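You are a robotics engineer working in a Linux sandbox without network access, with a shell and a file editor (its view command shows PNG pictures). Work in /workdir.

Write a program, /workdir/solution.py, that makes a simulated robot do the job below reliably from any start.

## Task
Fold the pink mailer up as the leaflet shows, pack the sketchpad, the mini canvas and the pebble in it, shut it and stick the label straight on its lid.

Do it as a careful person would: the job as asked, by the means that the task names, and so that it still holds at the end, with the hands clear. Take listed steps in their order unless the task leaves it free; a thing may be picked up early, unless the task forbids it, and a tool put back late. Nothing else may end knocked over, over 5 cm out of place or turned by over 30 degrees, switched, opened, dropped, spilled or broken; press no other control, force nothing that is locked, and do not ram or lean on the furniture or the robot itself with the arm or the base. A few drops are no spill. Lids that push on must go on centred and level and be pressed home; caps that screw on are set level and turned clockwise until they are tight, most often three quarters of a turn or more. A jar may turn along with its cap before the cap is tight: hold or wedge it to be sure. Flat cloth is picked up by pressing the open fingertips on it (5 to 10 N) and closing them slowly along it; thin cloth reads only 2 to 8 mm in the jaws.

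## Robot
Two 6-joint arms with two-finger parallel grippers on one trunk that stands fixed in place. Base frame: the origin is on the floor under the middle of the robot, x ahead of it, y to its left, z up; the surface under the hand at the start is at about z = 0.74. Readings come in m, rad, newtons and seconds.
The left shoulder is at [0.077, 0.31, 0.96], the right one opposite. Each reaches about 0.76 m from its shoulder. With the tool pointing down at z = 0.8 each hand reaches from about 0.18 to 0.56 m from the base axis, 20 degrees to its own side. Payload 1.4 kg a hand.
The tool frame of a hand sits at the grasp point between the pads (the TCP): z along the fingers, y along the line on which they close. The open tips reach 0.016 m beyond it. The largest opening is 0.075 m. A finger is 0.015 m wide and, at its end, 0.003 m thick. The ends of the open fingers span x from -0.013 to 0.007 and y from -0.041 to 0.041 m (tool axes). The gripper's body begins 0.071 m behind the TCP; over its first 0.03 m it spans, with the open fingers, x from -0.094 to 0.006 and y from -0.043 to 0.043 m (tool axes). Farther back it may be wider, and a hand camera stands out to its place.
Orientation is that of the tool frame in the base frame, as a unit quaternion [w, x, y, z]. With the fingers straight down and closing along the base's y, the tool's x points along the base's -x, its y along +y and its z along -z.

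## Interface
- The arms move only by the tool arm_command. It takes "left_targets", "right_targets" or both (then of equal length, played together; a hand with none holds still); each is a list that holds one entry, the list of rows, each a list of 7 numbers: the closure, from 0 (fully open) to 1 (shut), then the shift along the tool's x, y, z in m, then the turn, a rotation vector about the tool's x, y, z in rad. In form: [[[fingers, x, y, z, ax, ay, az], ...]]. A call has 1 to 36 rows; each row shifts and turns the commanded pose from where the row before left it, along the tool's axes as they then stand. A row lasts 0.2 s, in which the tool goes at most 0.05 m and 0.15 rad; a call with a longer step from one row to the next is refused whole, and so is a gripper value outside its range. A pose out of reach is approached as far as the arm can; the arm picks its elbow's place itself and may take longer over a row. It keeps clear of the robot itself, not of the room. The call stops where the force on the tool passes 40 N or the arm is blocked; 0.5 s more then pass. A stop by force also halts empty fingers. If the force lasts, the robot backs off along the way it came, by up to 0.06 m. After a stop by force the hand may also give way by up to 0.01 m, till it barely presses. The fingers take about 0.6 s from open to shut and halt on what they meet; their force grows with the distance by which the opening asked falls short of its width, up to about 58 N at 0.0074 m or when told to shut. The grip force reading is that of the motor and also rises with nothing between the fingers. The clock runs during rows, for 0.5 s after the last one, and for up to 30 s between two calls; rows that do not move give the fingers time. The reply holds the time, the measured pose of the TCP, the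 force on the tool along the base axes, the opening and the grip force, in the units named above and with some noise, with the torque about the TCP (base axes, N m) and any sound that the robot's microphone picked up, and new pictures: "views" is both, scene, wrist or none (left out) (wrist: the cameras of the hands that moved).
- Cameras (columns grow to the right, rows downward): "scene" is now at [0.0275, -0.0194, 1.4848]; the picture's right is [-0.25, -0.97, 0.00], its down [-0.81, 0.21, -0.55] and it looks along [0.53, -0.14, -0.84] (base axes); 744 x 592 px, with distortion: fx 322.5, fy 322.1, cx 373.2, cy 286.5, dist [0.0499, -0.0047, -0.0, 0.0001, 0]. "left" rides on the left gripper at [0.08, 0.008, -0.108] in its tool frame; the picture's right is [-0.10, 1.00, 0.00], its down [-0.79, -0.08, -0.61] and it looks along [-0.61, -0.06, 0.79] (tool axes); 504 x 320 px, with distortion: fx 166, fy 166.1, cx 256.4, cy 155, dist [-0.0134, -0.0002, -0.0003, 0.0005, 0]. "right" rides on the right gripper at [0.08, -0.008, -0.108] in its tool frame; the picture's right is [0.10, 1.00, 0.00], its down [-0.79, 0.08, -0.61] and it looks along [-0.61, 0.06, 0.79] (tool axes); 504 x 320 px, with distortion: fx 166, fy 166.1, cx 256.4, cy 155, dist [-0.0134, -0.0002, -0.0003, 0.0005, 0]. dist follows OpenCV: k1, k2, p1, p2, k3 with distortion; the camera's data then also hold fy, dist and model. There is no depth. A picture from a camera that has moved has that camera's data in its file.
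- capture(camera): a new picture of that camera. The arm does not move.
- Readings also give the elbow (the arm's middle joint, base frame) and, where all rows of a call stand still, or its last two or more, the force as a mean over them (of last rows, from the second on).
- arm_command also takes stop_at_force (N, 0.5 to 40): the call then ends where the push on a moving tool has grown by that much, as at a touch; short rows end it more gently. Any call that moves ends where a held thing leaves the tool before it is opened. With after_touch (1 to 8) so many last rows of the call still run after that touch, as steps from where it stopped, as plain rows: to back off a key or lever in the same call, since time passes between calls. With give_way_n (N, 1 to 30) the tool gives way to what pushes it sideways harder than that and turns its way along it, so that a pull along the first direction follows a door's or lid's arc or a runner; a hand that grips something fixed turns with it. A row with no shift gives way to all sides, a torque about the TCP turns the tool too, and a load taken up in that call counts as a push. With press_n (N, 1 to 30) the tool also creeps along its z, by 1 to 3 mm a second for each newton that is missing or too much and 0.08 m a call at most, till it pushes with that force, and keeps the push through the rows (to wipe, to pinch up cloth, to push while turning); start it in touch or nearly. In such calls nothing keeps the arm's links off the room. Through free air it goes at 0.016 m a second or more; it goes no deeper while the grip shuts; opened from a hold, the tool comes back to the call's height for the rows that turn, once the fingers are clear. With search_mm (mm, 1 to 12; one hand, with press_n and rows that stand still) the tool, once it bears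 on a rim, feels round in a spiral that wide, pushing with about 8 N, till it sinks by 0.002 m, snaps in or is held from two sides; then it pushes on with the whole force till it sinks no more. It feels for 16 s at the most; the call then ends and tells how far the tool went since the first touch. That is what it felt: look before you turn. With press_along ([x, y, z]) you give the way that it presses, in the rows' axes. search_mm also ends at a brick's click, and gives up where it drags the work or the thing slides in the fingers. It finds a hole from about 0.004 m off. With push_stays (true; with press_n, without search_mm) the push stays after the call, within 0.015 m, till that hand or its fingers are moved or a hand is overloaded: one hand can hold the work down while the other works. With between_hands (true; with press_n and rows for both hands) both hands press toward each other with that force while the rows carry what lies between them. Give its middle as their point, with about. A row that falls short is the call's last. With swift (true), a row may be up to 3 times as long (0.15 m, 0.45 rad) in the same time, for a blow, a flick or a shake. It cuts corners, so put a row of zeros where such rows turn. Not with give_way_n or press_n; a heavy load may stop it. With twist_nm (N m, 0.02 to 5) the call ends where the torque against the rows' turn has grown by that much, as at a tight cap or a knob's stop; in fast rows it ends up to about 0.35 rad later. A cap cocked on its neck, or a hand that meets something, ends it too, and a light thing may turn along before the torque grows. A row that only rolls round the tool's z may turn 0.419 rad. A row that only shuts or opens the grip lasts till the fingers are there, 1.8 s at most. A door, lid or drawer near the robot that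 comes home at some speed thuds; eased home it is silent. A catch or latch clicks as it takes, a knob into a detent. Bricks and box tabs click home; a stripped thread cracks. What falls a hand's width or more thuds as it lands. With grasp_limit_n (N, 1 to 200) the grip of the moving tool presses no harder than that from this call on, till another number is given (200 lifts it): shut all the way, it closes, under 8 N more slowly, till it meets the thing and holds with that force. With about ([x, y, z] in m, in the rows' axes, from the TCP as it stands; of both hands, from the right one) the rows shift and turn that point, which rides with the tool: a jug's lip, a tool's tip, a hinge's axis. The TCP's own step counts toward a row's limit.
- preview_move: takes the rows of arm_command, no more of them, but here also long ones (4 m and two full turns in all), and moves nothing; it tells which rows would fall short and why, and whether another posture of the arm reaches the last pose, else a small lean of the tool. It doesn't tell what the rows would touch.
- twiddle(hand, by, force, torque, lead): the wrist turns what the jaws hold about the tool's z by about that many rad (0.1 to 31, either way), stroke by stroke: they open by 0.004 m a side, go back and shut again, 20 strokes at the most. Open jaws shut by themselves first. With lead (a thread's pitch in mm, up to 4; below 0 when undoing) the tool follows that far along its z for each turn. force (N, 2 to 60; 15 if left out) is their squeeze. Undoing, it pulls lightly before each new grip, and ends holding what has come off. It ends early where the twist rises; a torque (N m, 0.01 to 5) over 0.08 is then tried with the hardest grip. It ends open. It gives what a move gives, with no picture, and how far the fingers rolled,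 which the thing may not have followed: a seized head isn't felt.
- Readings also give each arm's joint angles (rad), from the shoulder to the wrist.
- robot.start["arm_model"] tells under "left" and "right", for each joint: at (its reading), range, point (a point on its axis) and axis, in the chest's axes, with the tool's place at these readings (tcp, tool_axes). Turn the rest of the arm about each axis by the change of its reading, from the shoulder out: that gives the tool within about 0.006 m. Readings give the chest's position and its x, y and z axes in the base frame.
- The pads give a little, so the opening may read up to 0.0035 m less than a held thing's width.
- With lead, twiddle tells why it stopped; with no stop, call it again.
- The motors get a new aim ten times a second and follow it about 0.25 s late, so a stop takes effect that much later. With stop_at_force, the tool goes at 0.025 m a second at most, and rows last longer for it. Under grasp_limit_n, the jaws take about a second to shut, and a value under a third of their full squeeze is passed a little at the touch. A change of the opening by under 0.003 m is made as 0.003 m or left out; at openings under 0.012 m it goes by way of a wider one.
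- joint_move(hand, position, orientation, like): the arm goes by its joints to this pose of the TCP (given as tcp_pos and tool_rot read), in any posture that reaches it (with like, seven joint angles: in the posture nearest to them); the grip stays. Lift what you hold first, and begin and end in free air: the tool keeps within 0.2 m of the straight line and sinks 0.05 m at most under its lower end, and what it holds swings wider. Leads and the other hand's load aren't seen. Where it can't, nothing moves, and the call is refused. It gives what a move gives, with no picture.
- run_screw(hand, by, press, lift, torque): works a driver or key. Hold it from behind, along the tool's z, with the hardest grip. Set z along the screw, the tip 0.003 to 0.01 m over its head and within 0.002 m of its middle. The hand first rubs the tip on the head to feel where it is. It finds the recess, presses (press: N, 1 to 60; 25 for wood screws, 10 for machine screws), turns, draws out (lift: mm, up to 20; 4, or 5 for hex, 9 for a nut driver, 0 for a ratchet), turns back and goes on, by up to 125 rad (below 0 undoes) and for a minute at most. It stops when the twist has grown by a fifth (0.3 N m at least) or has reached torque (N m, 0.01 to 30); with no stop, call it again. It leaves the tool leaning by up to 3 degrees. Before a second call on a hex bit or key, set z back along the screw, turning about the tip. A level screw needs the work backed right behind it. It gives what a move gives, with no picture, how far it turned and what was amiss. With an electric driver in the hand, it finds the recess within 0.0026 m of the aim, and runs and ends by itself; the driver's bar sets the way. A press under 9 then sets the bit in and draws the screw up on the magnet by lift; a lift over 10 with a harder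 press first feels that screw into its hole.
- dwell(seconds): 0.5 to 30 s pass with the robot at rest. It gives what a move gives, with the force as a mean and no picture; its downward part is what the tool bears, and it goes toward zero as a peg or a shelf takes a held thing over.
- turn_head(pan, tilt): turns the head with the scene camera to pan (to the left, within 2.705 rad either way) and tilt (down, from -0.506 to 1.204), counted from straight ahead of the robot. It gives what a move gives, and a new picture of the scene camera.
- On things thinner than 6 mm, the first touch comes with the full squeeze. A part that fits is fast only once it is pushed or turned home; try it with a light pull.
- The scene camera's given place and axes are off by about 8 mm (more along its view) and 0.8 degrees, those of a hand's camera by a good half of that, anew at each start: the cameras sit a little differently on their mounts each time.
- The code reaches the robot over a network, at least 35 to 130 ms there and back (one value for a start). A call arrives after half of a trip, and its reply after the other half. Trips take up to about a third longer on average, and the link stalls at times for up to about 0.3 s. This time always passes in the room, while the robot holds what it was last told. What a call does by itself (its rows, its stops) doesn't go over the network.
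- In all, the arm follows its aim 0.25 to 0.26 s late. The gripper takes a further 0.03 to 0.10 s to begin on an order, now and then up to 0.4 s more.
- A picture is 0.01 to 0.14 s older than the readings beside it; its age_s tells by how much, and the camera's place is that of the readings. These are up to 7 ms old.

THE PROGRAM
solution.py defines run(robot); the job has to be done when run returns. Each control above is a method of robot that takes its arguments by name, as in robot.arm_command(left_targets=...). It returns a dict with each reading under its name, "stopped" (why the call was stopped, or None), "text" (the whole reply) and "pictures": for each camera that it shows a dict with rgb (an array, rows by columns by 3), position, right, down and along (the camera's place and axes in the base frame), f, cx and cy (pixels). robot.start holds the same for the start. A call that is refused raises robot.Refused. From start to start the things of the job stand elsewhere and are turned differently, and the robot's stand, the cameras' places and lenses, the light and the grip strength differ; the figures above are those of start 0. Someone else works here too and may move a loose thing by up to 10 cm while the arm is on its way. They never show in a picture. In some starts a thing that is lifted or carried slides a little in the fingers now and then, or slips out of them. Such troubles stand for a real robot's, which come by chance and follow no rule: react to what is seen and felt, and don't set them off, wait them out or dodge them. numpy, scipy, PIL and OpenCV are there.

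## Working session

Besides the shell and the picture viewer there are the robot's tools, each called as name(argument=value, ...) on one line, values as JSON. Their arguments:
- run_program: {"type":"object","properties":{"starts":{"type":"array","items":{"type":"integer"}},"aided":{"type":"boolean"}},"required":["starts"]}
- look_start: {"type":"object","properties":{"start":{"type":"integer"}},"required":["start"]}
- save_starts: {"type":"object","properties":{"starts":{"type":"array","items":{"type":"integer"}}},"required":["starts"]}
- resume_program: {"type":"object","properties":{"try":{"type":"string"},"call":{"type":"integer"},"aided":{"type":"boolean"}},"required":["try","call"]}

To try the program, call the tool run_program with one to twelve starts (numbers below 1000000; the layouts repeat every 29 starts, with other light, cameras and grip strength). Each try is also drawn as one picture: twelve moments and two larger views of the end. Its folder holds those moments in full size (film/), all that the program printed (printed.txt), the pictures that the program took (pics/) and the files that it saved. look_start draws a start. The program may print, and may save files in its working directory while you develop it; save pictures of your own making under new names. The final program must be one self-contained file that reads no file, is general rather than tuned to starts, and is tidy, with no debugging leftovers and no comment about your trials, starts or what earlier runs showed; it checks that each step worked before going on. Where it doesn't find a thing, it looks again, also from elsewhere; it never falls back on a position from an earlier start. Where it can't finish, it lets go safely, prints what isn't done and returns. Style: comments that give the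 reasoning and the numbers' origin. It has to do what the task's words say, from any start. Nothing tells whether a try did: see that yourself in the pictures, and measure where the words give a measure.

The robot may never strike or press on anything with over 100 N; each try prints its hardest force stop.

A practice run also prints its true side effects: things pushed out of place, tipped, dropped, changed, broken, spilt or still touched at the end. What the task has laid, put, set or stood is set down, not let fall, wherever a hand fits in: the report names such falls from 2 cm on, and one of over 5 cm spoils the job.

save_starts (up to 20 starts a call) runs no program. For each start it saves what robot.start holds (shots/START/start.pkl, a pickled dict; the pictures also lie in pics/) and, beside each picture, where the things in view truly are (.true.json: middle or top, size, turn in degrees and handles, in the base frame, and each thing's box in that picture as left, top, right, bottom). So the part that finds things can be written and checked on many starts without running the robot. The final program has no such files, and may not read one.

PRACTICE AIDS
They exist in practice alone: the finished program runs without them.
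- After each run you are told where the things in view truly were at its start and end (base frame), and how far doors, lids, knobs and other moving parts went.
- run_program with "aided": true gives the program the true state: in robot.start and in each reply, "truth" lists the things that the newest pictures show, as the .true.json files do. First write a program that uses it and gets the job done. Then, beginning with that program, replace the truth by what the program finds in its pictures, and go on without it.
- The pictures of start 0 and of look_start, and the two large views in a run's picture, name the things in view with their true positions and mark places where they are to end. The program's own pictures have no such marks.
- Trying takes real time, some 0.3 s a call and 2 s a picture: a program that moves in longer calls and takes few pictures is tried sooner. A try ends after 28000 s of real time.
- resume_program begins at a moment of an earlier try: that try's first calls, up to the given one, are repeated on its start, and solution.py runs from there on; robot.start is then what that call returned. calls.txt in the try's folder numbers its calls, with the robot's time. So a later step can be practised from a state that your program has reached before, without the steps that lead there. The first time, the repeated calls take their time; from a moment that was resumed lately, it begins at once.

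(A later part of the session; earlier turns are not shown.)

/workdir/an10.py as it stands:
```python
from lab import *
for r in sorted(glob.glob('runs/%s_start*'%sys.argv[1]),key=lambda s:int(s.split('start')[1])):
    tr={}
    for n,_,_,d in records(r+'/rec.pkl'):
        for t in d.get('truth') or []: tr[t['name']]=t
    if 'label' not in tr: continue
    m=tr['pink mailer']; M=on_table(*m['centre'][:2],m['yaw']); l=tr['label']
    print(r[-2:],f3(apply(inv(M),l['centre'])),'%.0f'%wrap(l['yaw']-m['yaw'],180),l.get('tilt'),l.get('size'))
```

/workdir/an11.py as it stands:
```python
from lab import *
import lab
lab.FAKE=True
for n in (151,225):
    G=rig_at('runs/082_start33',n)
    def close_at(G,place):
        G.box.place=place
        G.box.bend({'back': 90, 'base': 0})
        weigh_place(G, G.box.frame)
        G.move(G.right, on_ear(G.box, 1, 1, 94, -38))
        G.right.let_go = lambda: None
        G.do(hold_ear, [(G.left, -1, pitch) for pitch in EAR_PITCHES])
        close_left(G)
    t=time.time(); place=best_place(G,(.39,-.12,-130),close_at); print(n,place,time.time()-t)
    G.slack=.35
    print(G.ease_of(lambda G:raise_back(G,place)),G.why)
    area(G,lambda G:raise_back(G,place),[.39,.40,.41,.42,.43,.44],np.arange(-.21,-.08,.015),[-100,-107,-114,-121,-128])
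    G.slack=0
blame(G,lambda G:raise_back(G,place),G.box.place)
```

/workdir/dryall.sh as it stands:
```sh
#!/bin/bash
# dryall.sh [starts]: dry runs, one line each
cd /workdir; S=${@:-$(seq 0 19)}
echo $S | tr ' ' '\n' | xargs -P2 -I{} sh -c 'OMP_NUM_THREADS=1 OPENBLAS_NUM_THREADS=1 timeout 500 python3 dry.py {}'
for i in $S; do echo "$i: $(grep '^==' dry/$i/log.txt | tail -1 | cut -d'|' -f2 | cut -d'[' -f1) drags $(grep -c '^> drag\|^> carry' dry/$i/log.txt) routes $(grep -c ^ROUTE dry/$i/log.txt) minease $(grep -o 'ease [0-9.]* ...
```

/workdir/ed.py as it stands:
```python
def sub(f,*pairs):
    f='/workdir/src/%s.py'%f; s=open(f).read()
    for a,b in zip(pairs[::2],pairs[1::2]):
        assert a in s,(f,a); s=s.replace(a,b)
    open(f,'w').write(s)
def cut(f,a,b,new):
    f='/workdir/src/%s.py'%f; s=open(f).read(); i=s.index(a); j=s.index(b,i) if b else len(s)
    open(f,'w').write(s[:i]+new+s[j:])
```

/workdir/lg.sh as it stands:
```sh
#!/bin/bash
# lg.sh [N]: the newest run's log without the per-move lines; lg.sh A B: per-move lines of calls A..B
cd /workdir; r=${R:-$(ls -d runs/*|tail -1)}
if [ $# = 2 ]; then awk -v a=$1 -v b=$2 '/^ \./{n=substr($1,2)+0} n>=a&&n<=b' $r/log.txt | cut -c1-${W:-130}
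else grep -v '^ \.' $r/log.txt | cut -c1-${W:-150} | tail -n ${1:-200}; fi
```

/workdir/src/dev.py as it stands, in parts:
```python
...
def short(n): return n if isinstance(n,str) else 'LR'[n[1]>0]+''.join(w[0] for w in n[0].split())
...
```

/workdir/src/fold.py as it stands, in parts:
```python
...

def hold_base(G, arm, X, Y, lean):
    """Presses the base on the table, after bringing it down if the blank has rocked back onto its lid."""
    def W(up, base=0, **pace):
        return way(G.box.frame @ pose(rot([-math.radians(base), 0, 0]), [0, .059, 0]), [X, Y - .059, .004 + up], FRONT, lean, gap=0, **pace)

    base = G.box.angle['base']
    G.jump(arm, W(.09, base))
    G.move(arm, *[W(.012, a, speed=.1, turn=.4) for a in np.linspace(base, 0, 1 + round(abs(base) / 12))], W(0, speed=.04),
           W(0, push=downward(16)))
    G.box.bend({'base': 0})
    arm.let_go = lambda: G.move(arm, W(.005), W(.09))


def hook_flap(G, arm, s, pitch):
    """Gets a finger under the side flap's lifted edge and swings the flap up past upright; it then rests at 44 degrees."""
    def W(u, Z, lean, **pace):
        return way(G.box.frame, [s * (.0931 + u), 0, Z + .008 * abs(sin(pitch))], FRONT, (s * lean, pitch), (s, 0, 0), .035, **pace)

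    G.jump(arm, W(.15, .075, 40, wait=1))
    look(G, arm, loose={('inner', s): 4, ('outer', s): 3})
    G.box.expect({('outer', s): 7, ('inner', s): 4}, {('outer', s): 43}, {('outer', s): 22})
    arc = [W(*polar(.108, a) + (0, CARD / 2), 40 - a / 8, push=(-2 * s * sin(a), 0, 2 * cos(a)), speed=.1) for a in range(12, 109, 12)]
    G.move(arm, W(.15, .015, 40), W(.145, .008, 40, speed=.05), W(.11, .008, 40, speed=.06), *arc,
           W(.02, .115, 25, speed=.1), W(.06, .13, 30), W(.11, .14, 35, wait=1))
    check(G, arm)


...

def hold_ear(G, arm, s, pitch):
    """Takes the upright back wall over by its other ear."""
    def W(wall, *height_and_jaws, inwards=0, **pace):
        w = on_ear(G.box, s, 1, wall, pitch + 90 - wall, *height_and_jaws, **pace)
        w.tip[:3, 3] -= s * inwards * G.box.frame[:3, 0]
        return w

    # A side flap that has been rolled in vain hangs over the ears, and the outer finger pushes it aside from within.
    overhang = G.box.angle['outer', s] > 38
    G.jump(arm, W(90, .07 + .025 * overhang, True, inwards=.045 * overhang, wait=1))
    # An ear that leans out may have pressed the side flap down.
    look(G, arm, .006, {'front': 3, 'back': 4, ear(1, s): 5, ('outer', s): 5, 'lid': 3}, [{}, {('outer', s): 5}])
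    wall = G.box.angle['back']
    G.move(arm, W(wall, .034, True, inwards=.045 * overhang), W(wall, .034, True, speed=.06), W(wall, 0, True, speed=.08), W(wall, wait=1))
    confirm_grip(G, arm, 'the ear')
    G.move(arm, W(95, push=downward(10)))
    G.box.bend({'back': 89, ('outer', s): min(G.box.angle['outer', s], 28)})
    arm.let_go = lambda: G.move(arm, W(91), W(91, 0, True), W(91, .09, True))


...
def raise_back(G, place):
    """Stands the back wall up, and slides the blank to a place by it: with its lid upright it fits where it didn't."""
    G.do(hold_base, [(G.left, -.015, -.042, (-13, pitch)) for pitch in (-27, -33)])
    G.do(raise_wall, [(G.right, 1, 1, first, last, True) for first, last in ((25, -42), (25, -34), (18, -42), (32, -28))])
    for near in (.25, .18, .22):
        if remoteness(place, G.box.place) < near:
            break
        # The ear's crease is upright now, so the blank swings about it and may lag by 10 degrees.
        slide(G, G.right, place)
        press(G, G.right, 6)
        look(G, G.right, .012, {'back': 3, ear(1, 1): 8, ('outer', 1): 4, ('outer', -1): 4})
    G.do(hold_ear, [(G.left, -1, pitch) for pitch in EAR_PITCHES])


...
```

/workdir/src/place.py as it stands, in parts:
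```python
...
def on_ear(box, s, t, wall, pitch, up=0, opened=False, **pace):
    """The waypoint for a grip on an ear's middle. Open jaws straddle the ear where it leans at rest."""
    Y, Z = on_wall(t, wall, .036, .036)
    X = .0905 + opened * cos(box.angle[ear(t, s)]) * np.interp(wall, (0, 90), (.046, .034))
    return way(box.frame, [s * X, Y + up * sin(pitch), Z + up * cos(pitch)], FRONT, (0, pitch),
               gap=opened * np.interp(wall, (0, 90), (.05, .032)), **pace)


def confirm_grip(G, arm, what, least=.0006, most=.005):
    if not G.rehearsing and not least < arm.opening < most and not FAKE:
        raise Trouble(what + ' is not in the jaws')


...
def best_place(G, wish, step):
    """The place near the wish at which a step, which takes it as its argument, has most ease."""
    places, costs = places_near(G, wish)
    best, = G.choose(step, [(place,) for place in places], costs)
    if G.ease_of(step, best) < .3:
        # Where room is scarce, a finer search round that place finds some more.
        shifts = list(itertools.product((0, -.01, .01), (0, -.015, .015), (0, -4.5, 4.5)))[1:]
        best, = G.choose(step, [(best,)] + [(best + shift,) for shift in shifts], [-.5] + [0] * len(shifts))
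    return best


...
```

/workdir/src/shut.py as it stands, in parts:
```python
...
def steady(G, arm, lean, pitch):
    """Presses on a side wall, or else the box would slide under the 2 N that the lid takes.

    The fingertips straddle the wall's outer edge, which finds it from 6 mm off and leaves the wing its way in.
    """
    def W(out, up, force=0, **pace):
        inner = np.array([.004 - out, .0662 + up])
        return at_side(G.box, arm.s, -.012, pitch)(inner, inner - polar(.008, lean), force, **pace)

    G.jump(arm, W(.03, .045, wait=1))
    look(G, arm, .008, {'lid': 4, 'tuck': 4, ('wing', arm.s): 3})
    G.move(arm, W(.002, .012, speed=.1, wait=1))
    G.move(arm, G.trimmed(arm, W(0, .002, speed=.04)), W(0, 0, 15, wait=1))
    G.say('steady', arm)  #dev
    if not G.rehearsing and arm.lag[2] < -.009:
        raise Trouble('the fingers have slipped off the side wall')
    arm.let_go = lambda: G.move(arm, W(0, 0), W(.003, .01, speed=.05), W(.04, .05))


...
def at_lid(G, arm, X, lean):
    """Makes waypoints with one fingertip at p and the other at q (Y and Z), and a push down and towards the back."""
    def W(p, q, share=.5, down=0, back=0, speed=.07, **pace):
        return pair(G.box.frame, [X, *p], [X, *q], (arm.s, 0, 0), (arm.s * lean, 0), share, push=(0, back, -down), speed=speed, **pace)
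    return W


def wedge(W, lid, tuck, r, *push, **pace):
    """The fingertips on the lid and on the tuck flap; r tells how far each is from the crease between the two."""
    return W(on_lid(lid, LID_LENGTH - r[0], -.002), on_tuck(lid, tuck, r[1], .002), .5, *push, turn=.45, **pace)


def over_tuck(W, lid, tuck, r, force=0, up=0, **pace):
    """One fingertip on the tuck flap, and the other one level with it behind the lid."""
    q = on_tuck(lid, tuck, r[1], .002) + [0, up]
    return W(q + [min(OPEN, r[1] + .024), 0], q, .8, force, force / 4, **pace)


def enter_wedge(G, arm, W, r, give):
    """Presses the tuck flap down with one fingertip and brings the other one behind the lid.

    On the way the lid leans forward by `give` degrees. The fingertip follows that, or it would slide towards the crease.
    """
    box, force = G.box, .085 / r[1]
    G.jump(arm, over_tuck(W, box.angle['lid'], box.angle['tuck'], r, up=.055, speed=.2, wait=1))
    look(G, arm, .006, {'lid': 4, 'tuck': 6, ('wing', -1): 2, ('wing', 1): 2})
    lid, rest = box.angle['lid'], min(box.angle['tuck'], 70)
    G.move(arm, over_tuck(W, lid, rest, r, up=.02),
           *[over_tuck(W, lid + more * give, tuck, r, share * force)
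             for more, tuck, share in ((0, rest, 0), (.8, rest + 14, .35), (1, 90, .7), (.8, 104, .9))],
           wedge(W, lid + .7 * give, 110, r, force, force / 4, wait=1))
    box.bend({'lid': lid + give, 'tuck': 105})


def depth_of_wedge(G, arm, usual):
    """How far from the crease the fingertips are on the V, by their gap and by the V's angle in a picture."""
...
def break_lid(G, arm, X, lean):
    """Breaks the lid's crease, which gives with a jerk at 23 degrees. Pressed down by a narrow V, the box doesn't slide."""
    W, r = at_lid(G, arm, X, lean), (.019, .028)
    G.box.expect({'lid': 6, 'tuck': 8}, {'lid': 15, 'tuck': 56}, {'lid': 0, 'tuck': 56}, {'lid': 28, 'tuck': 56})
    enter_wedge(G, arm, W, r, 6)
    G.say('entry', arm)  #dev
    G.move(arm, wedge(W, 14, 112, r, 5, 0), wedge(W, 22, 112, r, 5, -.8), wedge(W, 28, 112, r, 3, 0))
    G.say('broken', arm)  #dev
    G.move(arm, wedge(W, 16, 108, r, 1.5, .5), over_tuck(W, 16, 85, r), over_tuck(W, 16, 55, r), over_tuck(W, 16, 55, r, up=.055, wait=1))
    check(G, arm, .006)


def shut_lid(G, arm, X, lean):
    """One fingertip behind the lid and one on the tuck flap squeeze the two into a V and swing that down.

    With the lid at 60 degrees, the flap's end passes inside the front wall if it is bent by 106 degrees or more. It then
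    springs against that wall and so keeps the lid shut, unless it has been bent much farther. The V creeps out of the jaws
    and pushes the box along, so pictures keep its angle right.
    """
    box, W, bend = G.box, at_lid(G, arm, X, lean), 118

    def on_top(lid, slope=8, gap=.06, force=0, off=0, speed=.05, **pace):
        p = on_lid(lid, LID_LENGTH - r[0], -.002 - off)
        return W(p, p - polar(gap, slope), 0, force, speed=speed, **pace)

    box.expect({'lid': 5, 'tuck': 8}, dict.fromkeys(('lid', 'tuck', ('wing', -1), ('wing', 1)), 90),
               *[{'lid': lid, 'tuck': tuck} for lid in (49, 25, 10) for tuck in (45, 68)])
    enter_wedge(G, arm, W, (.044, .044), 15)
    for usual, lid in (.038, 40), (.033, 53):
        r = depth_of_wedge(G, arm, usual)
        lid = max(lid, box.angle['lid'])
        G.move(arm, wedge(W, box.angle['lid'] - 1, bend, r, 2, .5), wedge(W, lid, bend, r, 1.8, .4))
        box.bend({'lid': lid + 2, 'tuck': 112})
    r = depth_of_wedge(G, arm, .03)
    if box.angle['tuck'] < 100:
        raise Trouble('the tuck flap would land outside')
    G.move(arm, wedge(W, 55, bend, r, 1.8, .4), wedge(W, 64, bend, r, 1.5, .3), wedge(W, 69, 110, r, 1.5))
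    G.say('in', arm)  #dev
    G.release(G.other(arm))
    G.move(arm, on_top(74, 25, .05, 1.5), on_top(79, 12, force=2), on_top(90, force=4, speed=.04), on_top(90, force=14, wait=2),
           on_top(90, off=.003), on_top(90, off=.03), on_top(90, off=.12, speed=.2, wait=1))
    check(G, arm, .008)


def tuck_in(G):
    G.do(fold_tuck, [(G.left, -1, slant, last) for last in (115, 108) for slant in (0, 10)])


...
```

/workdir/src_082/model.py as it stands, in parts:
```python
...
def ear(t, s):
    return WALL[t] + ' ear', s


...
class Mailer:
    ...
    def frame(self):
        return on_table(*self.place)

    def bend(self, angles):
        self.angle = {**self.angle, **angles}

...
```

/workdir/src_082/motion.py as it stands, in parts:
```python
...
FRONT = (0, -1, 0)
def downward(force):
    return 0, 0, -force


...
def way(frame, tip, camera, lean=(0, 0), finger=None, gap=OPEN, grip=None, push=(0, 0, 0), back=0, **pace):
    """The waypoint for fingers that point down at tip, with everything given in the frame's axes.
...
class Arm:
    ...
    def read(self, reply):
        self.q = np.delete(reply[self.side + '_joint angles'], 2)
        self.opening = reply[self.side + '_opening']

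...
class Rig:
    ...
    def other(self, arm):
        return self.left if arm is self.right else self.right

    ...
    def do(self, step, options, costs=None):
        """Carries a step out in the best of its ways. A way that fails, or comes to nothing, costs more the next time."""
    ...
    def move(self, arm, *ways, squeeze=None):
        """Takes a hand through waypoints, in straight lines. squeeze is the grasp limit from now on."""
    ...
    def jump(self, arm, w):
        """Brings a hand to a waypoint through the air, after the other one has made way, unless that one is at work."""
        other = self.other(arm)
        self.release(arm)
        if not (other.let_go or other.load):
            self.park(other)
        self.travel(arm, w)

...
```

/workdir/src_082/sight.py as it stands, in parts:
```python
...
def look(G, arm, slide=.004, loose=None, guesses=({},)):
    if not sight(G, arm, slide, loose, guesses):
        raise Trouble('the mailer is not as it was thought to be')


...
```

```bash
cd /workdir && cat > e.py <<'E'
from ed import *
sub('place','[-.5] + [0] * len(shifts)','[-.2] + [0] * len(shifts)')
cut('fold','def hold_base(','def hook_flap(','''def hold_base(G, arm, X, Y, lean):
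    def W(up, **pace):
        return way(G.box.frame, [X, Y, .004 + up], FRONT, lean, gap=0, **pace)

    G.jump(arm, W(.09))
    G.move(arm, W(.012, speed=.1), W(0, speed=.04), W(0, push=downward(16)))
    arm.let_go = lambda: G.move(arm, W(.005), W(.09))


''')
sub('fold','''def hold_ear(G''','''def rock_down(G, arm, first):
    """Brings a blank that has rocked back onto its lid down on its base again, and keeps it there by a back ear."""
    box = G.box
    start, end = box.angle['back'] - box.angle['base'], box.angle['back']

    def W(wall, *height_and_jaws, **pace):
        return on_ear(box, arm.s, 1, wall, first - (wall - start), *height_and_jaws, **pace)

    G.jump(arm, W(start, .07, True, wait=1))
    look(G, arm, .006, {'base': 4, 'back': 4, ear(1, arm.s): 6})
    G.move(arm, W(start, .035, True), W(start, 0, True, speed=.08), W(start, wait=1))
    confirm_grip(G, arm, 'the ear')
    G.move(arm, *[W(wall, push=downward(6), turn=.5) for wall in np.linspace(start, end + 4, 4)[1:]])
    box.bend({'base': 0})
    arm.let_go = lambda: G.move(arm, W(end), W(end, 0, True), W(end, .05, True))


def hold_ear(G''','''    G.do(hold_base, [(G.left, -.015, -.042''','''    if G.box.angle['base'] > 6:
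        G.do(rock_down, [(G.right, first) for first in (15, 5, 25)])
    G.do(hold_base, [(G.left, -.015, -.042''')
E
python3 e.py; python3 an11.py 2>&1 | cut -c1-200; ./mk.py lost=6; ./dryall.sh 0 4 15 13
```

```text
> close_at (0.41 -0.15 -121) ease -0.11 other things SLACK
> close_at (0.41 -0.15 -126) ease -0.04 the other arm SLACK
151 [   0.41   -0.15 -125.5 ] 10.321653842926025
0 out of reach
yaw x=0.39    x=0.40    x=0.41    x=0.42    x=0.43    x=0.44    y -0.21 -0.09000000000000011
-100 ttttttttt 011110rrt rrrrrrrrr rrrrrrrrr rrrrrrrrr rrrrrrrrr
-107 3221100tt 333443222 333442222 rrrrrrrrr rrrrrrrrr rrrrrrrrr
-114 111111111 442443222 344433232 344433331 244432222 rrrrr000r
-121 000000000 222222222 444422222 444443342 444444223 444443322
-128 eeeeeeeee 111111111 333333223 444454422 444444333 444444333
> close_at (0.41 -0.12 -130) ease -0.13 other things SLACK
> close_at (0.41 -0.135 -130) ease -0.08 the other arm SLACK
225 [   0.41   -0.14 -130.  ] 15.295992374420166
0.2916994286418751 the card meets things
yaw x=0.39    x=0.40    x=0.41    x=0.42    x=0.43    x=0.44    y -0.21 -0.09000000000000011
-100 ttttttttt 22221100t 222222222 222222222 rrrrrrrrr rrrrrrrrr
-107 2211100tt 222222222 222222122 222222222 222222222 222222222
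-114 111111111 222222222 222222222 222222222 222222222 222222222
-121 000000000 222222222 222222222 222222222 222222222 222222222
-128 eeeeeeeee 111111111 222223222 222225222 222222222 222222222
[   0.4    -0.15 -116.4 ] edge -0.07 ; 
 > rock_down R 15: 
 > hold_base L -0.015 -0.042 (-13 -27): arm 0.45 l[-15 -42 94]075; 
 > raise_wall R 1 1 18 -42 1: things -0.06 r[91 18 32]; 
 > hold_ear L -1 -33:
built 2812
0:  call 352 t 751 real 86  drags 5 routes 1 minease 0.24 a joint ends  | shutting the lid: the fingers have slipped off the side wall;not done: stuck at shutting the lid;
4:  call 366 t 768 real 104  drags 7 routes 1 minease 0.03 other things  | shutting the lid: the fingers have slipped off the side wall;not done: stuck at shutting the lid;
15:  call 400 t 819 real 128  drags 10 routes 1 minease 0.13 other things  | shutting the lid: the fingers have slipped off the side wall;done;
13:  call 360 t 750 real 88  drags 7 routes 1 minease 0.22 a joint ends  | shutting the lid: the fingers have slipped off the side wall;not done: stuck at shutting the lid;
```

```bash
cd /workdir && sed -i 's/if not G.rehearsing and arm.lag\[2\] < -.009:/if not G.rehearsing and arm.lag[2] < -.009 and not FAKE:/' src/shut.py && ./mk.py lost=6 && ./dryall.sh 0 4 && grep -h "^> shut_with\|^> bring_there" dry/0/log.txt | tail -3; grep -h "^> shut_with" dry/{4,15,13}/log.txt;  ./mk.py from=082_start35:455 lost=3
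```

```text
built 2812
0:  call 365 t 753 real 47  drags 5 routes 1 minease 0.24 a joint ends  | done;
4:  call 379 t 769 real 76  drags 7 routes 1 minease 0.03 other things  | done;
> bring_there (0.385 -0.11 -125) 
> bring_there (0.383 -0.093 -103) ease 0.62 the other arm 
> shut_with R (38 -20) 
> shut_with R (32 -32) ease 0.95 other things 
> shut_with R (32 -32) 
> shut_with R (32 -32) 
> shut_with R None 
> shut_with R (38 -20) 
> shut_with R (38 -5) 
> shut_with R (48 -20) 
> shut_with R (32 -32) 
resume 082_start35 call 455 shutting the lid
built 2814
```

resume_program(try="082_start35", call=455, aided=true)

```text
start 35: the program ran to its end; ended at 1052 s after 74 calls; force stops 0; side effects: none; picture: runs/083_start35/film.png
truly, at the start (base frame, m): pink mailer middle [0.437, -0.241, 0.741], turned -72.0 degrees; sketchpad middle [0.674, 0.281, 0.754], turned -147.0 degrees; pink mailer inside top [0.441, -0.24, 0.743], turned -72.0 degrees; mini canvas middle [0.629, 0.201, 0.754], turned 129.0 degrees; pebble middle [0.583, 0.266, 0.755], turned -55.0 degrees; label middle [0.499, 0.158, 0.821], turned 125.0 degrees; pink mailer left inner wall middle [0.378, -0.057, 0.741], turned to 0.0 degrees (shut 90.0, open 0.0); pink mailer left wall top middle [0.388, -0.089, 0.741], turned to 0.0 degrees (shut 90.0, open 0.0); pink mailer left front ear middle [0.317, -0.158, 0.741], turned to -0.0 degrees (shut 90.0, open 0.0); pink mailer left outer wall middle [0.399, -0.122, 0.741], turned to -0.0 degrees (shut 90.0, open 0.0); pink mailer left back ear middle [0.486, -0.103, 0.741], turned to 0.0 degrees (shut 90.0, open 0.0); pink mailer front wall middle [0.351, -0.269, 0.741], turned to 0.0 degrees (shut 90.0, open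 0.0); label feeder middle [0.466, 0.135, 0.783], turned 125.0 degrees; pink mailer back wall middle [0.524, -0.213, 0.741], turned to -0.0 degrees (shut 90.0, open 0.0); pink mailer left lid wing middle [0.576, -0.086, 0.741], turned to 0.0 degrees (shut 90.0, open 0.0); pink mailer right front ear middle [0.388, -0.379, 0.741], turned to -0.0 degrees (shut 90.0, open 0.0)
truly, at the end (base frame, m): label middle [0.377, -0.114, 0.804], turned 75.0 degrees; folded white t-shirt middle [0.437, -0.67, 0.771], turned -89.0 degrees; folded teal t-shirt middle [0.447, -0.665, 0.75], turned -91.0 degrees; pink mailer right wall top middle [0.358, -0.183, 0.805], turned to 87.7 degrees (shut 90.0, open 0.0); pink mailer right outer wall middle [0.357, -0.186, 0.773], turned to 89.6 degrees (shut 90.0, open 0.0); pink mailer right inner wall middle [0.359, -0.18, 0.774], turned to 91.6 degrees (shut 90.0, open 0.0)
truly, parts that move: pink mailer left inner wall turns from 90 (shut) to 0 (open) degrees: 0 at the start, 0 to 111 on the way, 96.4 at the end; pink mailer left wall top turns from 90 (shut) to 0 (open) degrees: 0 at the start, -0.4 to 108 on the way, 82.9 at the end; pink mailer left front ear turns from 90 (shut) to 0 (open) degrees: -0 at the start, -0 to 165.9 on the way, 89.5 at the end; pink mailer left outer wall turns from 90 (shut) to 0 (open) degrees: -0 at the start, -0.2 to 90.4 on the way, 89.6 at the end; pink mailer left back ear turns from 90 (shut) to 0 (open) degrees: 0 at the start, 0 to 168.4 on the way, 89.5 at the end; pink mailer front wall turns from 90 (shut) to 0 (open) degrees: 0 at the start, -0.9 to 92.3 on the way, 89.4 at the end; pink mailer back wall turns from 90 (shut) to 0 (open) degrees: -0 at the start, -0.5 to 91.2 on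 the way, 90.8 at the end; pink mailer left lid wing turns from 90 (shut) to 0 (open) degrees: 0 at the start, 0 to 172 on the way, 94.1 at the end
```

```bash
cd /workdir; R=runs/083_start35 W=125 ./lg.sh 455 490 | sed -E 's/ h\[[^]]*\][0-9.]+//'; R=runs/083_start35 W=125 ./lg.sh 12 | grep label; python3 an10.py 083
```

```text
 .457 l [-90 -20 122] e [0 2 2] [0 -0 0] F [-0 0 -1] g34.8/0 
> bring_there (0.379 -0.099 -105) ease 0.42 other things 
> shut_with R (38 -20) 
 .458 r [418 -44 231] e [1 -2 1] [-0 -0 -0] F [1 1 0] g75.0/0 
 .459 l [-119 -12 112] e [0 -0 1] [-0 0 -0] F [-0 -1 0] g7.5/0 
look460 l  321/38 dm[-2 -5 0] d[-0 -1 0] lid=-2(-1) tuck=40(37) Lt=90(83) Lw=93(94)
 .461 l [-91 -12 79] e [-0 -0 0] [0 0 -0] F [-0 1 1] g7.5/0 
 .462 l [-92 -16 63] e [-3 -4 -3] [-1 1 0] F [-1 -3 18] g8.3/4 
steady Li=97 Lt=83 dm[2 5 -0] 
> break_lid R 0 25 
 .465 r [1 59 256] e [1 1 -1] [0 -0 0] F [1 -1 -0] g52.0/0 
look466 r  127/12 dm[2 0 -0] d[4 4 -0] lid=-2(-1) tuck=38(37) Lw=93(94) Rw=91
 .468 r [3 42 172] e [3 -2 7] [-0 0 -1] F [2 -3 6] g31.5/2 
entry Li=96 Lt=83 lid=10 tuck=87 dm[-2 -0 0] 
 .471 r [2 -16 144] e [2 -16 -4] [-3 0 1] F [-1 -1 4] g31.5/1 
broken Li=96 Lt=83 lid=43 tuck=76 dm[-2 -0 0] 
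 .474 r [3 11 239] e [3 -1 -2] [-0 -0 -0] F [0 -0 -1] g51.7/0 
look475 r  119/13 dm[2 -1 -0] d[1 -1 -0] lid=19(20) tuck=50(48)
> shut_lid R 0 25 
 .477 r [2 -6 243] e [2 -1 -3] [0 -0 0] F [0 1 0] g67.7/0 
look478 r  121/7 dm[2 -0 -0] d[-1 0 -0] lid=18(20) tuck=49(48) Lw=93(94) Rw=91
 .480 r [1 -8 132] e [1 -7 2] [-2 -0 0] F [-0 -2 3] g53.9/1 
look481 r  119/34 dm[5 -2 -0] d[3 -1 -0] lid=35(36) tuck=93(93)
 .483 r [1 -19 122] e [1 -9 -0] [-2 0 0] F [-0 -1 3] g39.8/3 
look484 r  120/29 dm[5 -1 -1] d[1 1 -0] lid=46(46) tuck=106(106)
 .486 r [1 -27 110] e [1 -4 0] [-1 0 -0] F [-2 -1 2] g35.4/2 
look487 r  88/26 dm[4 0 -1] d[-1 1 0] lid=54(55) tuck=114(114)
 .489 r [1 -38 86] e [1 -2 0] [-0 0 0] F [0 -1 3] g37.4/3 
in Li=96 Lt=83 lid=70 dm[-4 -0 1] 
label flat [21 2 128] -2.5 seen [11 4 113] -0.1 tilt 40 true [10 1 113] 0.0 40
find 510 label 1.07 [379 -109 847] 74 err[3 -2]-1
label flat [23 -2 121] -2.8 seen [13 0 105] -0.5 tilt 41 true [12 -3 106] 0.0 40
== pressing the label on | call 521 t 1025 real 1308 [384 -96 -105]
find 528 label 0.68 [381 -116 805] -104 err[4 -2]1
the label is 1 mm from its place and turned by 2 degrees
35 [19 0 64] 1 2 [0.06, 0.085, 0.0]
```

```bash
cd /workdir && python3 - <<'E'
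s=open('src/shut.py').read()
f=s[s.index('def shut_lid('):s.index('def tuck_in(')]
f=f.replace('def shut_lid(','def bad_lid(').replace(', 118\n',', 88\n').replace("if box.angle['tuck'] < 100:","if 0:").replace('69, 110','69, 85').replace('r = depth_of_wedge(G, arm, usual)','r=(usual,usual)').replace('r = depth_of_wedge(G, arm, .03)','r=(.03,.03)')
open('exp.py','w').write(f+'''
_good=shut_lid; _n=[0]
def shut_lid(G,*a):
    if not G.rehearsing:
        _n[0]+=1
        if _n[0]==1: return bad_lid(G,*a)
    return _good(G,*a)
''')
E
./mk.py from=082_start35:455 lost=3 exp stop=label
```

```text
resume 082_start35 call 455 shutting the lid
built 2854
```

resume_program(try="082_start35", call=455, aided=true)

```text
start 35: the program ran to its end; ended at 1234 s after 148 calls; force stops 0; side effects: none; picture: runs/084_start35/film.png
truly, at the start (base frame, m): pink mailer middle [0.437, -0.241, 0.741], turned -72.0 degrees; sketchpad middle [0.674, 0.281, 0.754], turned -147.0 degrees; pink mailer inside top [0.441, -0.24, 0.743], turned -72.0 degrees; mini canvas middle [0.629, 0.201, 0.754], turned 129.0 degrees; pebble middle [0.583, 0.266, 0.755], turned -55.0 degrees; label middle [0.499, 0.158, 0.821], turned 125.0 degrees; pink mailer left inner wall middle [0.378, -0.057, 0.741], turned to 0.0 degrees (shut 90.0, open 0.0); pink mailer left wall top middle [0.388, -0.089, 0.741], turned to 0.0 degrees (shut 90.0, open 0.0); pink mailer left front ear middle [0.317, -0.158, 0.741], turned to -0.0 degrees (shut 90.0, open 0.0); pink mailer left outer wall middle [0.399, -0.122, 0.741], turned to -0.0 degrees (shut 90.0, open 0.0); pink mailer left back ear middle [0.486, -0.103, 0.741], turned to 0.0 degrees (shut 90.0, open 0.0); pink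 mailer front wall middle [0.351, -0.269, 0.741], turned to 0.0 degrees (shut 90.0, open 0.0); label feeder middle [0.466, 0.135, 0.783], turned 125.0 degrees; pink mailer back wall middle [0.524, -0.213, 0.741], turned to -0.0 degrees (shut 90.0, open 0.0); pink mailer left lid wing middle [0.576, -0.086, 0.741], turned to 0.0 degrees (shut 90.0, open 0.0); pink mailer right front ear middle [0.388, -0.379, 0.741], turned to -0.0 degrees (shut 90.0, open 0.0)
truly, at the end (base frame, m): pink mailer middle [0.383, -0.127, 0.741], turned -91.0 degrees; sketchpad middle [0.403, -0.092, 0.751], turned -91.0 degrees; pink mailer inside top [0.387, -0.127, 0.743], turned -91.0 degrees; mini canvas middle [0.414, -0.161, 0.751], turned 179.0 degrees; pebble middle [0.361, -0.156, 0.752], turned -27.0 degrees; label middle [0.499, 0.158, 0.821], turned 125.0 degrees; pink mailer right lid wing middle [0.395, -0.209, 0.848], turned to 89.2 degrees (shut 90.0, open 0.0); pink mailer tuck flap middle [0.368, -0.126, 0.916], turned to 50.9 degrees (shut 90.0, open 0.0); pink mailer right wall top middle [0.381, -0.217, 0.805], turned to 87.2 degrees (shut 90.0, open 0.0); pink mailer lid middle [0.418, -0.127, 0.857], turned to 24.4 degrees (shut 90.0, open 0.0); pink mailer right outer wall middle [0.381, -0.22, 0.773], turned to 89.6 degrees (shut 90.0, open 0.0); pink mailer right inner wall middle [0.381, -0.213, 0.774], turned to 92.1 degrees (shut 90.0, open 0.0); pink mailer front wall middle [0.324, -0.125, 0.773], turned to 90.2 degrees (shut 90.0, open 0.0); pink mailer left lid wing middle [0.399, -0.046, 0.848], turned to 93.7 degrees (shut 90.0, open 0.0); pink mailer back wall middle [0.442, -0.128, 0.773], turned to 90.0 degrees (shut 90.0, open 0.0); pink mailer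 left wall top middle [0.385, -0.036, 0.805], turned to 86.0 degrees (shut 90.0, open 0.0)
truly, parts that move: pink mailer left inner wall turns from 90 (shut) to 0 (open) degrees: 0 at the start, 0 to 97.6 on the way, 93.4 at the end; pink mailer left wall top turns from 90 (shut) to 0 (open) degrees: 0 at the start, 0 to 86.8 on the way, 86 at the end; pink mailer left front ear turns from 90 (shut) to 0 (open) degrees: -0 at the start, -0 to 90 on the way, 89.7 at the end; pink mailer left outer wall turns from 90 (shut) to 0 (open) degrees: -0 at the start, -0 to 90.4 on the way, 89.6 at the end; pink mailer left back ear turns from 90 (shut) to 0 (open) degrees: 0 at the start, 0 to 0 on the way, 0 at the end; pink mailer front wall turns from 90 (shut) to 0 (open) degrees: 0 at the start, 0 to 90.2 on the way, 90.2 at the end; pink mailer back wall turns from 90 (shut) to 0 (open) degrees: -0 at the start, -0 to 91.2 on the way, 90 at the end; pink mailer left lid wing turns from 90 (shut) to 0 (open) degrees: 0 at the start, 0 to 94.2 on the way, 93.7 at the end
```

```bash
cd /workdir; R=runs/084_start35 W=125 ./lg.sh 478 560 | sed -E 's/ h\[[^]]*\][0-9.]+//; s/ L[ti]=[0-9()]+//g' | grep -v '^ \..* e \[.\{1,9\}\] \[.*F \[-\?[01] -\?[01] -\?[01]\]' | head -70
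```

```text
 .480 r [0 -8 133] e [0 -7 3] [-2 -0 0] F [0 -2 2] g53.9/1 
 .482 r [-1 -18 128] e [-1 -0 1] [-0 0 -0] F [-1 1 2] g57.1/0 
 .484 r [-0 -33 112] e [-0 -3 -0] [-1 0 0] F [-1 1 2] g50.7/1 
 .486 r [-1 -47 87] e [-1 -6 -1] [-2 0 1] F [-1 -1 3] g46.1/0 
in lid=73 tuck=68 dm[-2 0 -0] 
 .489 l [-129 -11 114] e [-0 1 -2] [-0 0 0] F [-0 0 -2] g7.5/0 
look492 r  121/6 dm[1 0 0] d[0 1 0] lid=48(49) tuck=47(45)
== shutting the lid | call 492 t 975 real 99 [382 -96 -106]
> bring_there (0.382 -0.0958 -106) ease 0.42 other things 
> shut_with R (38 -20) 
look495 l  271/13 dm[-2 -4 1] d[-4 -4 0] lid=49(49) tuck=46(45) Lw=92(94)
 .496 l [-91 -12 77] e [0 -0 -1] [-0 0 0] F [0 0 2] g7.5/0 
 .497 l [-92 -15 64] e [-3 -3 -2] [-1 1 1] F [0 1 16] g8.3/5 
steady dm[2 4 -1] 
> raise_lid R 0 25 
raised lid=-4 tuck=59 dm[2 4 -1] 
look506 r  117/13 dm[2 -1 0] d[5 2 -1] lid=14(15) tuck=47(50)
> shut_lid R 0 25 
look509 r  118/8 dm[3 -3 0] d[0 -2 -0] lid=14(15) tuck=50(50) Lw=92(94) Rw=90(90)
 .511 r [4 -8 132] e [4 -13 -3] [-3 -1 -0] F [-0 -2 1] g54.1/2 
look512 r  121/35 dm[5 -3 0] d[2 0 -0] lid=40(41) tuck=85(85)
 .514 r [5 -30 118] e [5 -19 -6] [-4 -1 1] F [-1 -1 2] g39.6/1 
look515 r  125/26 dm[6 -2 -1] d[1 1 0] lid=55(56) tuck=84(84)
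shutting the lid: the tuck flap has slipped from the jaws
== looking round | call 515 t 1037 real 189 [387 -98 -106]
look526 s  220/18 dm[3 -2 0] d[-0 2 3] lid=27(26) tuck=45(50)
> overview R 0.335 -0.233 -20 
look528 r  277/13 dm[1 -2 0] d[-1 0 0] 
look529 r  284/15 dm[1 -2 0] d[-0 0 0] lid=25(26) tuck=51(50)
== shutting the lid | call 529 t 1062 real 221 [383 -113 -99]
> bring_there (0.383 -0.113 -98.8) ease 0.42 other things 
> shut_with R (38 -5) 
look532 l  226/18 dm[-2 -4 1] d[-4 -2 0] lid=25(26) tuck=51(50) Lw=91(94)
 .534 l [-92 -14 63] e [-2 -2 -3] [-1 1 0] F [0 0 16] g9.7/5 
steady  dm[2 4 -1] 
> raise_lid R 0 25 
 .539 r [0 28 208] e [0 10 3] [3 0 -0] F [2 -2 0] g0.0/43 
raised lid=-3 dm[2 4 -1] 
look543 r  114/15 dm[2 0 -0] d[4 4 -1] lid=14(14) tuck=48(50)
> shut_lid R 0 33 
look546 r  100/15 dm[2 -1 -0] d[-0 -1 -0] lid=14(14) tuck=50(50) Lw=91(94) Rw=90(89)
 .548 r [2 -8 134] e [2 -13 -1] [-3 -1 -0] F [0 -2 2] g50.8/2 
look549 r  127/34 dm[4 -2 -1] d[2 -1 -0] lid=39(40) tuck=89(88)
 .551 r [2 -31 119] e [2 -20 -6] [-4 0 1] F [-1 -2 2] g38.9/1 
look552 r  132/24 dm[6 -1 -1] d[2 1 0] lid=57(58) tuck=78(78)
shutting the lid: the tuck flap has slipped from the jaws
== looking round | call 552 t 1124 real 313 [388 -112 -99]
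 .558 l [-162 -13 160] e [-1 4 9] [1 -1 -0] F [0 2 -0] g29.1/0 
```

```bash
cd /workdir && cat > e.py <<'E'
from ed import *
sub('shut','''def over_tuck(W, lid, tuck, r, force=0, up=0, **pace):''','''def over_tuck(W, lid, tuck, r, down=0, back=0, up=0, **pace):''',
'.8, force, force / 4, **pace)','.8, down, back, **pace)',
'def enter_wedge(G, arm, W, r, give):','def enter_wedge(G, arm, W, r, give, back):',
'tuck, r, share * force)','tuck, r, share * force, share * back)',
'110, r, force, force / 4, wait=1))','110, r, force, back, wait=1))',
'enter_wedge(G, arm, W, r, 6)','enter_wedge(G, arm, W, r, 6, .75)',
'''    box, W, bend = G.box, at_lid(G, arm, X, lean), 118
''','''    box, W = G.box, at_lid(G, arm, X, lean)
    # The V stays in the jaws under a push towards the lid's crease, of which a box that isn't steadied bears only a little.
    back, bend, depth, give = (2, 116, .041, 12) if G.other(arm).let_go else (.5, 118, .044, 15)
''',
'enter_wedge(G, arm, W, (.044, .044), 15)','enter_wedge(G, arm, W, (depth, depth), give, .9 * back)',
"bend, r, 2, .5), wedge(W, lid, bend, r, 1.8, .4))","bend, r, 2, back), wedge(W, lid, bend, r, 1.8, .9 * back))",
"wedge(W, 55, bend, r, 1.8, .4), wedge(W, 64, bend, r, 1.5, .3), wedge(W, 69, 110, r, 1.5))","wedge(W, 55, bend, r, 1.8, .8 * back), wedge(W, 64, bend, r, 1.5, .6 * back), wedge(W, 69, 110, r, 1.5))",
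)
E
python3 e.py; cat > mkexp.py <<'E'
s=open('src/shut.py').read()
f=s[s.index('def shut_lid('):s.index('def tuck_in(')]
f=f.replace('def shut_lid(','def bad_lid(').replace('(2, 116,','(.5, 88,').replace("if box.angle['tuck'] < 100:","if 0:").replace('69, 110','69, 85').replace('r = depth_of_wedge(G, arm, usual)','r=(usual,usual)').replace('r = depth_of_wedge(G, arm, .03)','r=(.03,.03)')
open('exp.py','w').write(f+'''
_good=shut_lid; _n=[0]
def shut_lid(G,*a):
    if not G.rehearsing:
        _n[0]+=1
        if _n[0]==1: return bad_lid(G,*a)
    return _good(G,*a)
''')
E
python3 mkexp.py; ./mk.py from=082_start35:455 lost=1 exp stop=label
```

```text
resume 082_start35 call 455 shutting the lid
built 2858
```

resume_program(try="082_start35", call=455, aided=true)

```text
start 35: the program ran to its end; ended at 1048 s after 71 calls; force stops 0; side effects: none; picture: runs/085_start35/film.png
truly, at the start (base frame, m): pink mailer middle [0.437, -0.241, 0.741], turned -72.0 degrees; sketchpad middle [0.674, 0.281, 0.754], turned -147.0 degrees; pink mailer inside top [0.441, -0.24, 0.743], turned -72.0 degrees; mini canvas middle [0.629, 0.201, 0.754], turned 129.0 degrees; pebble middle [0.583, 0.266, 0.755], turned -55.0 degrees; label middle [0.499, 0.158, 0.821], turned 125.0 degrees; pink mailer left inner wall middle [0.378, -0.057, 0.741], turned to 0.0 degrees (shut 90.0, open 0.0); pink mailer left wall top middle [0.388, -0.089, 0.741], turned to 0.0 degrees (shut 90.0, open 0.0); pink mailer left front ear middle [0.317, -0.158, 0.741], turned to -0.0 degrees (shut 90.0, open 0.0); pink mailer left outer wall middle [0.399, -0.122, 0.741], turned to -0.0 degrees (shut 90.0, open 0.0); pink mailer left back ear middle [0.486, -0.103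, 0.741], turned to 0.0 degrees (shut 90.0, open 0.0); pink mailer front wall middle [0.351, -0.269, 0.741], turned to 0.0 degrees (shut 90.0, open 0.0); label feeder middle [0.466, 0.135, 0.783], turned 125.0 degrees; pink mailer back wall middle [0.524, -0.213, 0.741], turned to -0.0 degrees (shut 90.0, open 0.0); pink mailer left lid wing middle [0.576, -0.086, 0.741], turned to 0.0 degrees (shut 90.0, open 0.0); pink mailer right front ear middle [0.388, -0.379, 0.741], turned to -0.0 degrees (shut 90.0, open 0.0)
truly, at the end (base frame, m): pink mailer middle [0.382, -0.096, 0.741], turned -105.0 degrees; sketchpad middle [0.411, -0.068, 0.751], turned -106.0 degrees; mini canvas middle [0.405, -0.136, 0.751], turned 165.0 degrees; pebble middle [0.356, -0.121, 0.752], turned -39.0 degrees; label middle [0.499, 0.158, 0.821], turned 125.0 degrees; pink mailer left wall top middle [0.406, -0.009, 0.805], turned to 85.6 degrees (shut 90.0, open 0.0); pink mailer left outer wall middle [0.407, -0.006, 0.773], turned to 89.6 degrees (shut 90.0, open 0.0); pink mailer left lid wing middle [0.404, -0.019, 0.779], turned to 94.1 degrees (shut 90.0, open 0.0); pink mailer left inner wall middle [0.405, -0.013, 0.774], turned to 94.0 degrees (shut 90.0, open 0.0); label feeder middle [0.466, 0.135, 0.783], turned 125.0 degrees; pink mailer lid middle [0.383, -0.097, 0.802], turned to 91.4 degrees (shut 90.0, open 0.0); pink mailer front wall middle [0.325, -0.081, 0.773], turned to 89.4 degrees (shut 90.0, open 0.0); pink mailer tuck flap middle [0.328, -0.082, 0.772], turned to 88.2 degrees (shut 90.0, open 0.0); pink mailer right wall top middle [0.359, -0.183, 0.805], turned to 87.5 degrees (shut 90.0, open 0.0); pink mailer back wall middle [0.439, -0.112, 0.773],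 turned to 90.9 degrees (shut 90.0, open 0.0); pink mailer right lid wing middle [0.362, -0.176, 0.779], turned to 89.6 degrees (shut 90.0, open 0.0)
truly, parts that move: pink mailer left inner wall turns from 90 (shut) to 0 (open) degrees: 0 at the start, 0 to 97.6 on the way, 94 at the end; pink mailer left wall top turns from 90 (shut) to 0 (open) degrees: 0 at the start, 0 to 86.4 on the way, 85.6 at the end; pink mailer left front ear turns from 90 (shut) to 0 (open) degrees: -0 at the start, -0 to 90 on the way, 90 at the end; pink mailer left outer wall turns from 90 (shut) to 0 (open) degrees: -0 at the start, -0 to 90.4 on the way, 89.6 at the end; pink mailer left back ear turns from 90 (shut) to 0 (open) degrees: 0 at the start, 0 to 0 on the way, 0 at the end; pink mailer front wall turns from 90 (shut) to 0 (open) degrees: 0 at the start, 0 to 90.3 on the way, 89.4 at the end; pink mailer back wall turns from 90 (shut) to 0 (open) degrees: -0 at the start, -0 to 91.2 on the way, 90.9 at the end; pink mailer left lid wing turns from 90 (shut) to 0 (open) degrees: 0 at the start, 0 to 94.2 on the way, 94.1 at the end
```

```bash
cd /workdir; R=runs/085_start35 W=125 ./lg.sh 500 560 | sed -E 's/ h\[[^]]*\][0-9.]+//; s/ L[ti]=[0-9()]+//g' | head -30
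```

```text
 .500 r [3 -110 192] e [3 -2 1] [0 0 0] F [-0 1 1] g0.0/42 
 .502 r [1 30 210] e [1 9 2] [2 0 -0] F [1 -2 0] g0.0/42 
raised lid=-3 tuck=59 dm[2 4 0] 
 .505 r [5 -59 250] e [5 -4 1] [0 0 -0] F [0 0 -0] g0.0/42 
look506 r  117/13 dm[2 -1 -1] d[5 2 -1] lid=14(16) tuck=48(51)
> shut_lid R 0 25 
 .508 r [2 8 251] e [2 -0 -1] [-0 -0 0] F [1 -1 -1] g64.8/0 
look509 r  117/10 dm[3 -3 -1] d[0 -2 -0] lid=14(16) tuck=50(51) Lw=93(94) Rw=90(90)
 .511 r [4 0 139] e [4 -8 0] [-2 -0 -0] F [1 -2 3] g50.8/2 
look512 r  123/31 dm[5 -3 -1] d[3 -1 0] lid=34(36) tuck=91(90)
 .514 r [3 -21 124] e [3 -10 -1] [-2 -0 0] F [-2 -2 3] g40.1/1 
look515 r  127/23 dm[6 -2 -1] d[1 1 -0] lid=48(50) tuck=97(97)
 .517 r [4 -35 108] e [4 -10 -4] [-2 -1 0] F [0 -2 3] g33.3/1 
look518 r  124/20 dm[5 -2 -1] d[-1 0 0] lid=60(62) tuck=100(100)
 .520 r [2 -44 87] e [2 -6 -3] [-0 -0 0] F [-1 -0 0] g31.6/0 
in lid=74 dm[-5 2 1] 
 .523 l [-129 -11 117] e [-0 1 1] [-0 -0 0] F [0 0 -1] g7.5/0 
 .525 r [2 -30 189] e [2 2 3] [0 0 -0] F [1 0 -0] g60.0/0 
look526 r  79/5 dm[3 1 -1] d[-3 3 -0] lid=90(91) tuck=90(88)
== laying the label | call 526 t 1047 real 287 [385 -95 -106]
```

```bash
cd /workdir && cat > e.py <<'E'
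from ed import *
sub('shut','''    # The V stays in the jaws under a push towards the lid's crease, of which a box that isn't steadied bears only a little.
    back, bend, depth, give = (2, 116, .041, 12) if G.other(arm).let_go else (.5, 118, .044, 15)
''','''    # The V stays in the jaws under a push towards the lid's crease, of which a box that isn't steadied bears only a little.
    back, most, bend, depth, give = (2, 3.5, 116, .041, 12) if G.other(arm).let_go else (.5, .5, 118, .044, 15)

    def firmer(back):
        # The V drags the hand forward, by 7 mm for each newton that the push falls short.
        return back if G.rehearsing else np.clip(back - 140 * arm.lag @ box.frame[:3, 1], .5, most)
''','''        r = depth_of_wedge(G, arm, usual)
''','''        r, back = depth_of_wedge(G, arm, usual), firmer(back)
''')
E
python3 e.py; S='s/ h\[[^]]*\][0-9.]+//'; R=runs/082_start31 W=130 ./lg.sh 176 184 | sed -E "$S"; echo; R=runs/082_start31 W=130 ./lg.sh 300 | sed -E "$S" | awk '/^look2[2-6]/{p=1} /^look27/{p=0} p' | head -24; echo;  R=runs/082_start32 W=130 ./lg.sh 300 | sed -E "$S" | grep -B9 -A7 "no room to roll"
```

```text
 .176 r [92 22 38] e [1 -0 1] [0 -0 0] F [0 -0 2] g2.1/50 
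 .177 r [108 55 39] e [3 -2 2] [-0 -0 0] F [-1 -1 0] g2.1/50 
 .178 r [92 21 38] e [2 -4 1] [-1 -1 1] F [1 -2 8] g2.1/50 
> hold_ear L -1 -38 
 .180 l [-92 -22 92] e [-1 -2 -1] [-0 -0 0] F [0 -2 -0] g32.0/0 
look181 l  204/74 dm[-0 -0 -0] d[27 -6 -14] front=47(46) back=88(91) lid=3 Lbe=89 Lo=25 Rbe=88(75)
 .183 l [-91 25 35] e [-0 1 -4] [0 0 0] F [-2 1 -1] g0.0/38 
locking the left side: the ear is not in the jaws
== looking round | call 183 t 440 real 526 [414 -185 -144]

look22 r  210/24 dm[-1 -0 0] d[4 -1 -0] Li=-0(0)
look28 r  214/23 dm[-1 -1 -1] d[1 -0 0] Li=18(19)
== creasing the blank | call 28 t 76 real 114 [407 -361 -116]
> raise_ear R 1 1 -8 
look30 r  206/24 dm[-2 -1 -1] d[-1 -0 -0] Rbe=-1(0)
flat Rbe=167 dm[-1 0 1] 
look44 r  212/20 dm[-2 -3 -0] d[-2 -3 1] Rbe=88(89)
== creasing the blank | call 44 t 120 real 154 [404 -364 -115]
> raise_ear R 1 -1 8 ease 0.86 the table's edge 
look46 r  297/29 dm[-5 0 -0] d[-2 3 -0] Rfe=1(0)
flat Rfe=167 dm[6 -3 -1] 
look57 r  215/15 dm[-4 1 -1] d[2 -2 -2] Rfe=88(89)
== creasing the blank | call 57 t 156 real 189 [403 -363 -117]
> raise_ear R -1 1 -8 
look59 r  239/18 dm[-0 -0 -1] d[3 -2 0] Lbe=-0(0)
flat Lbe=170 dm[3 5 -0] 
look73 r  241/31 dm[-1 -1 -0] d[3 4 -0] Lbe=90(91)
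== creasing the blank | call 73 t 200 real 230 [409 -360 -117]
> raise_ear R -1 -1 0 
look75 r  269/23 dm[-3 0 -0] d[-3 2 0] Lfe=0(0)
flat Lfe=165 dm[4 -6 1] 
look92 r  289/29 dm[-3 0 -0] d[1 -7 1] Lfe=88(88)
== raising the left flap | call 92 t 252 real 283 [408 -366 -116]
> bring_there (0.4 -0.24 -85) 

stroke back=78 dm[1 1 -0] 
look178 r  148/47 dm[-1 -1 0] d[-0 0 -0] back=31(32) Rbe=86(87)
stroke back=85 dm[4 -0 -1] 
> hold_ear L -1 -33 ease 0.80 out of reach 
look191 l  257/48 dm[2 2 1] d[19 -2 -9] front=47(45) back=83(85) lid=-1 Lbe=86 Lo=28
> capture R 1 3 ease 0.65 the other arm 
look200 r  216/41 dm[-1 6 -0] d[2 -3 1] front=44(45) back=84(85) Lo=28(27) Rfe=87(89) Rbe=85(87)
one Rfe=96 dm[2 -10 2] 
two Lbe=80 front=31 dm[8 -22 9] 
locking the left side: no room to roll side: out of reach
== looking round | call 208 t 471 real 593 [452 -153 -138]
look218 s  385/24 dm[0 2 -0] d[-5 -3 2] base=-1 front=37 back=38 Lfe=89 Lbe=81 Lo=32 Lt=44 Li=12 Lw=-2 Rfe=87(86) Rbe
> overview R 0.42 -0.298 -20 
look220 r  296/38 dm[-0 3 0] d[-1 0 0] 
look221 r  316/35 dm[1 2 -0] d[1 -0 -0] base=1 front=34(35) back=41(40) Lfe=90 Lbe=83 Lo=41 Lt=44 Li=13 Lw=-2 Rfe=84(
== locking the left side | call 221 t 498 real 634 [471 -178 -128]
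> close_at (0.43 -0.21 -130) ease 0.44 the other arm 
```

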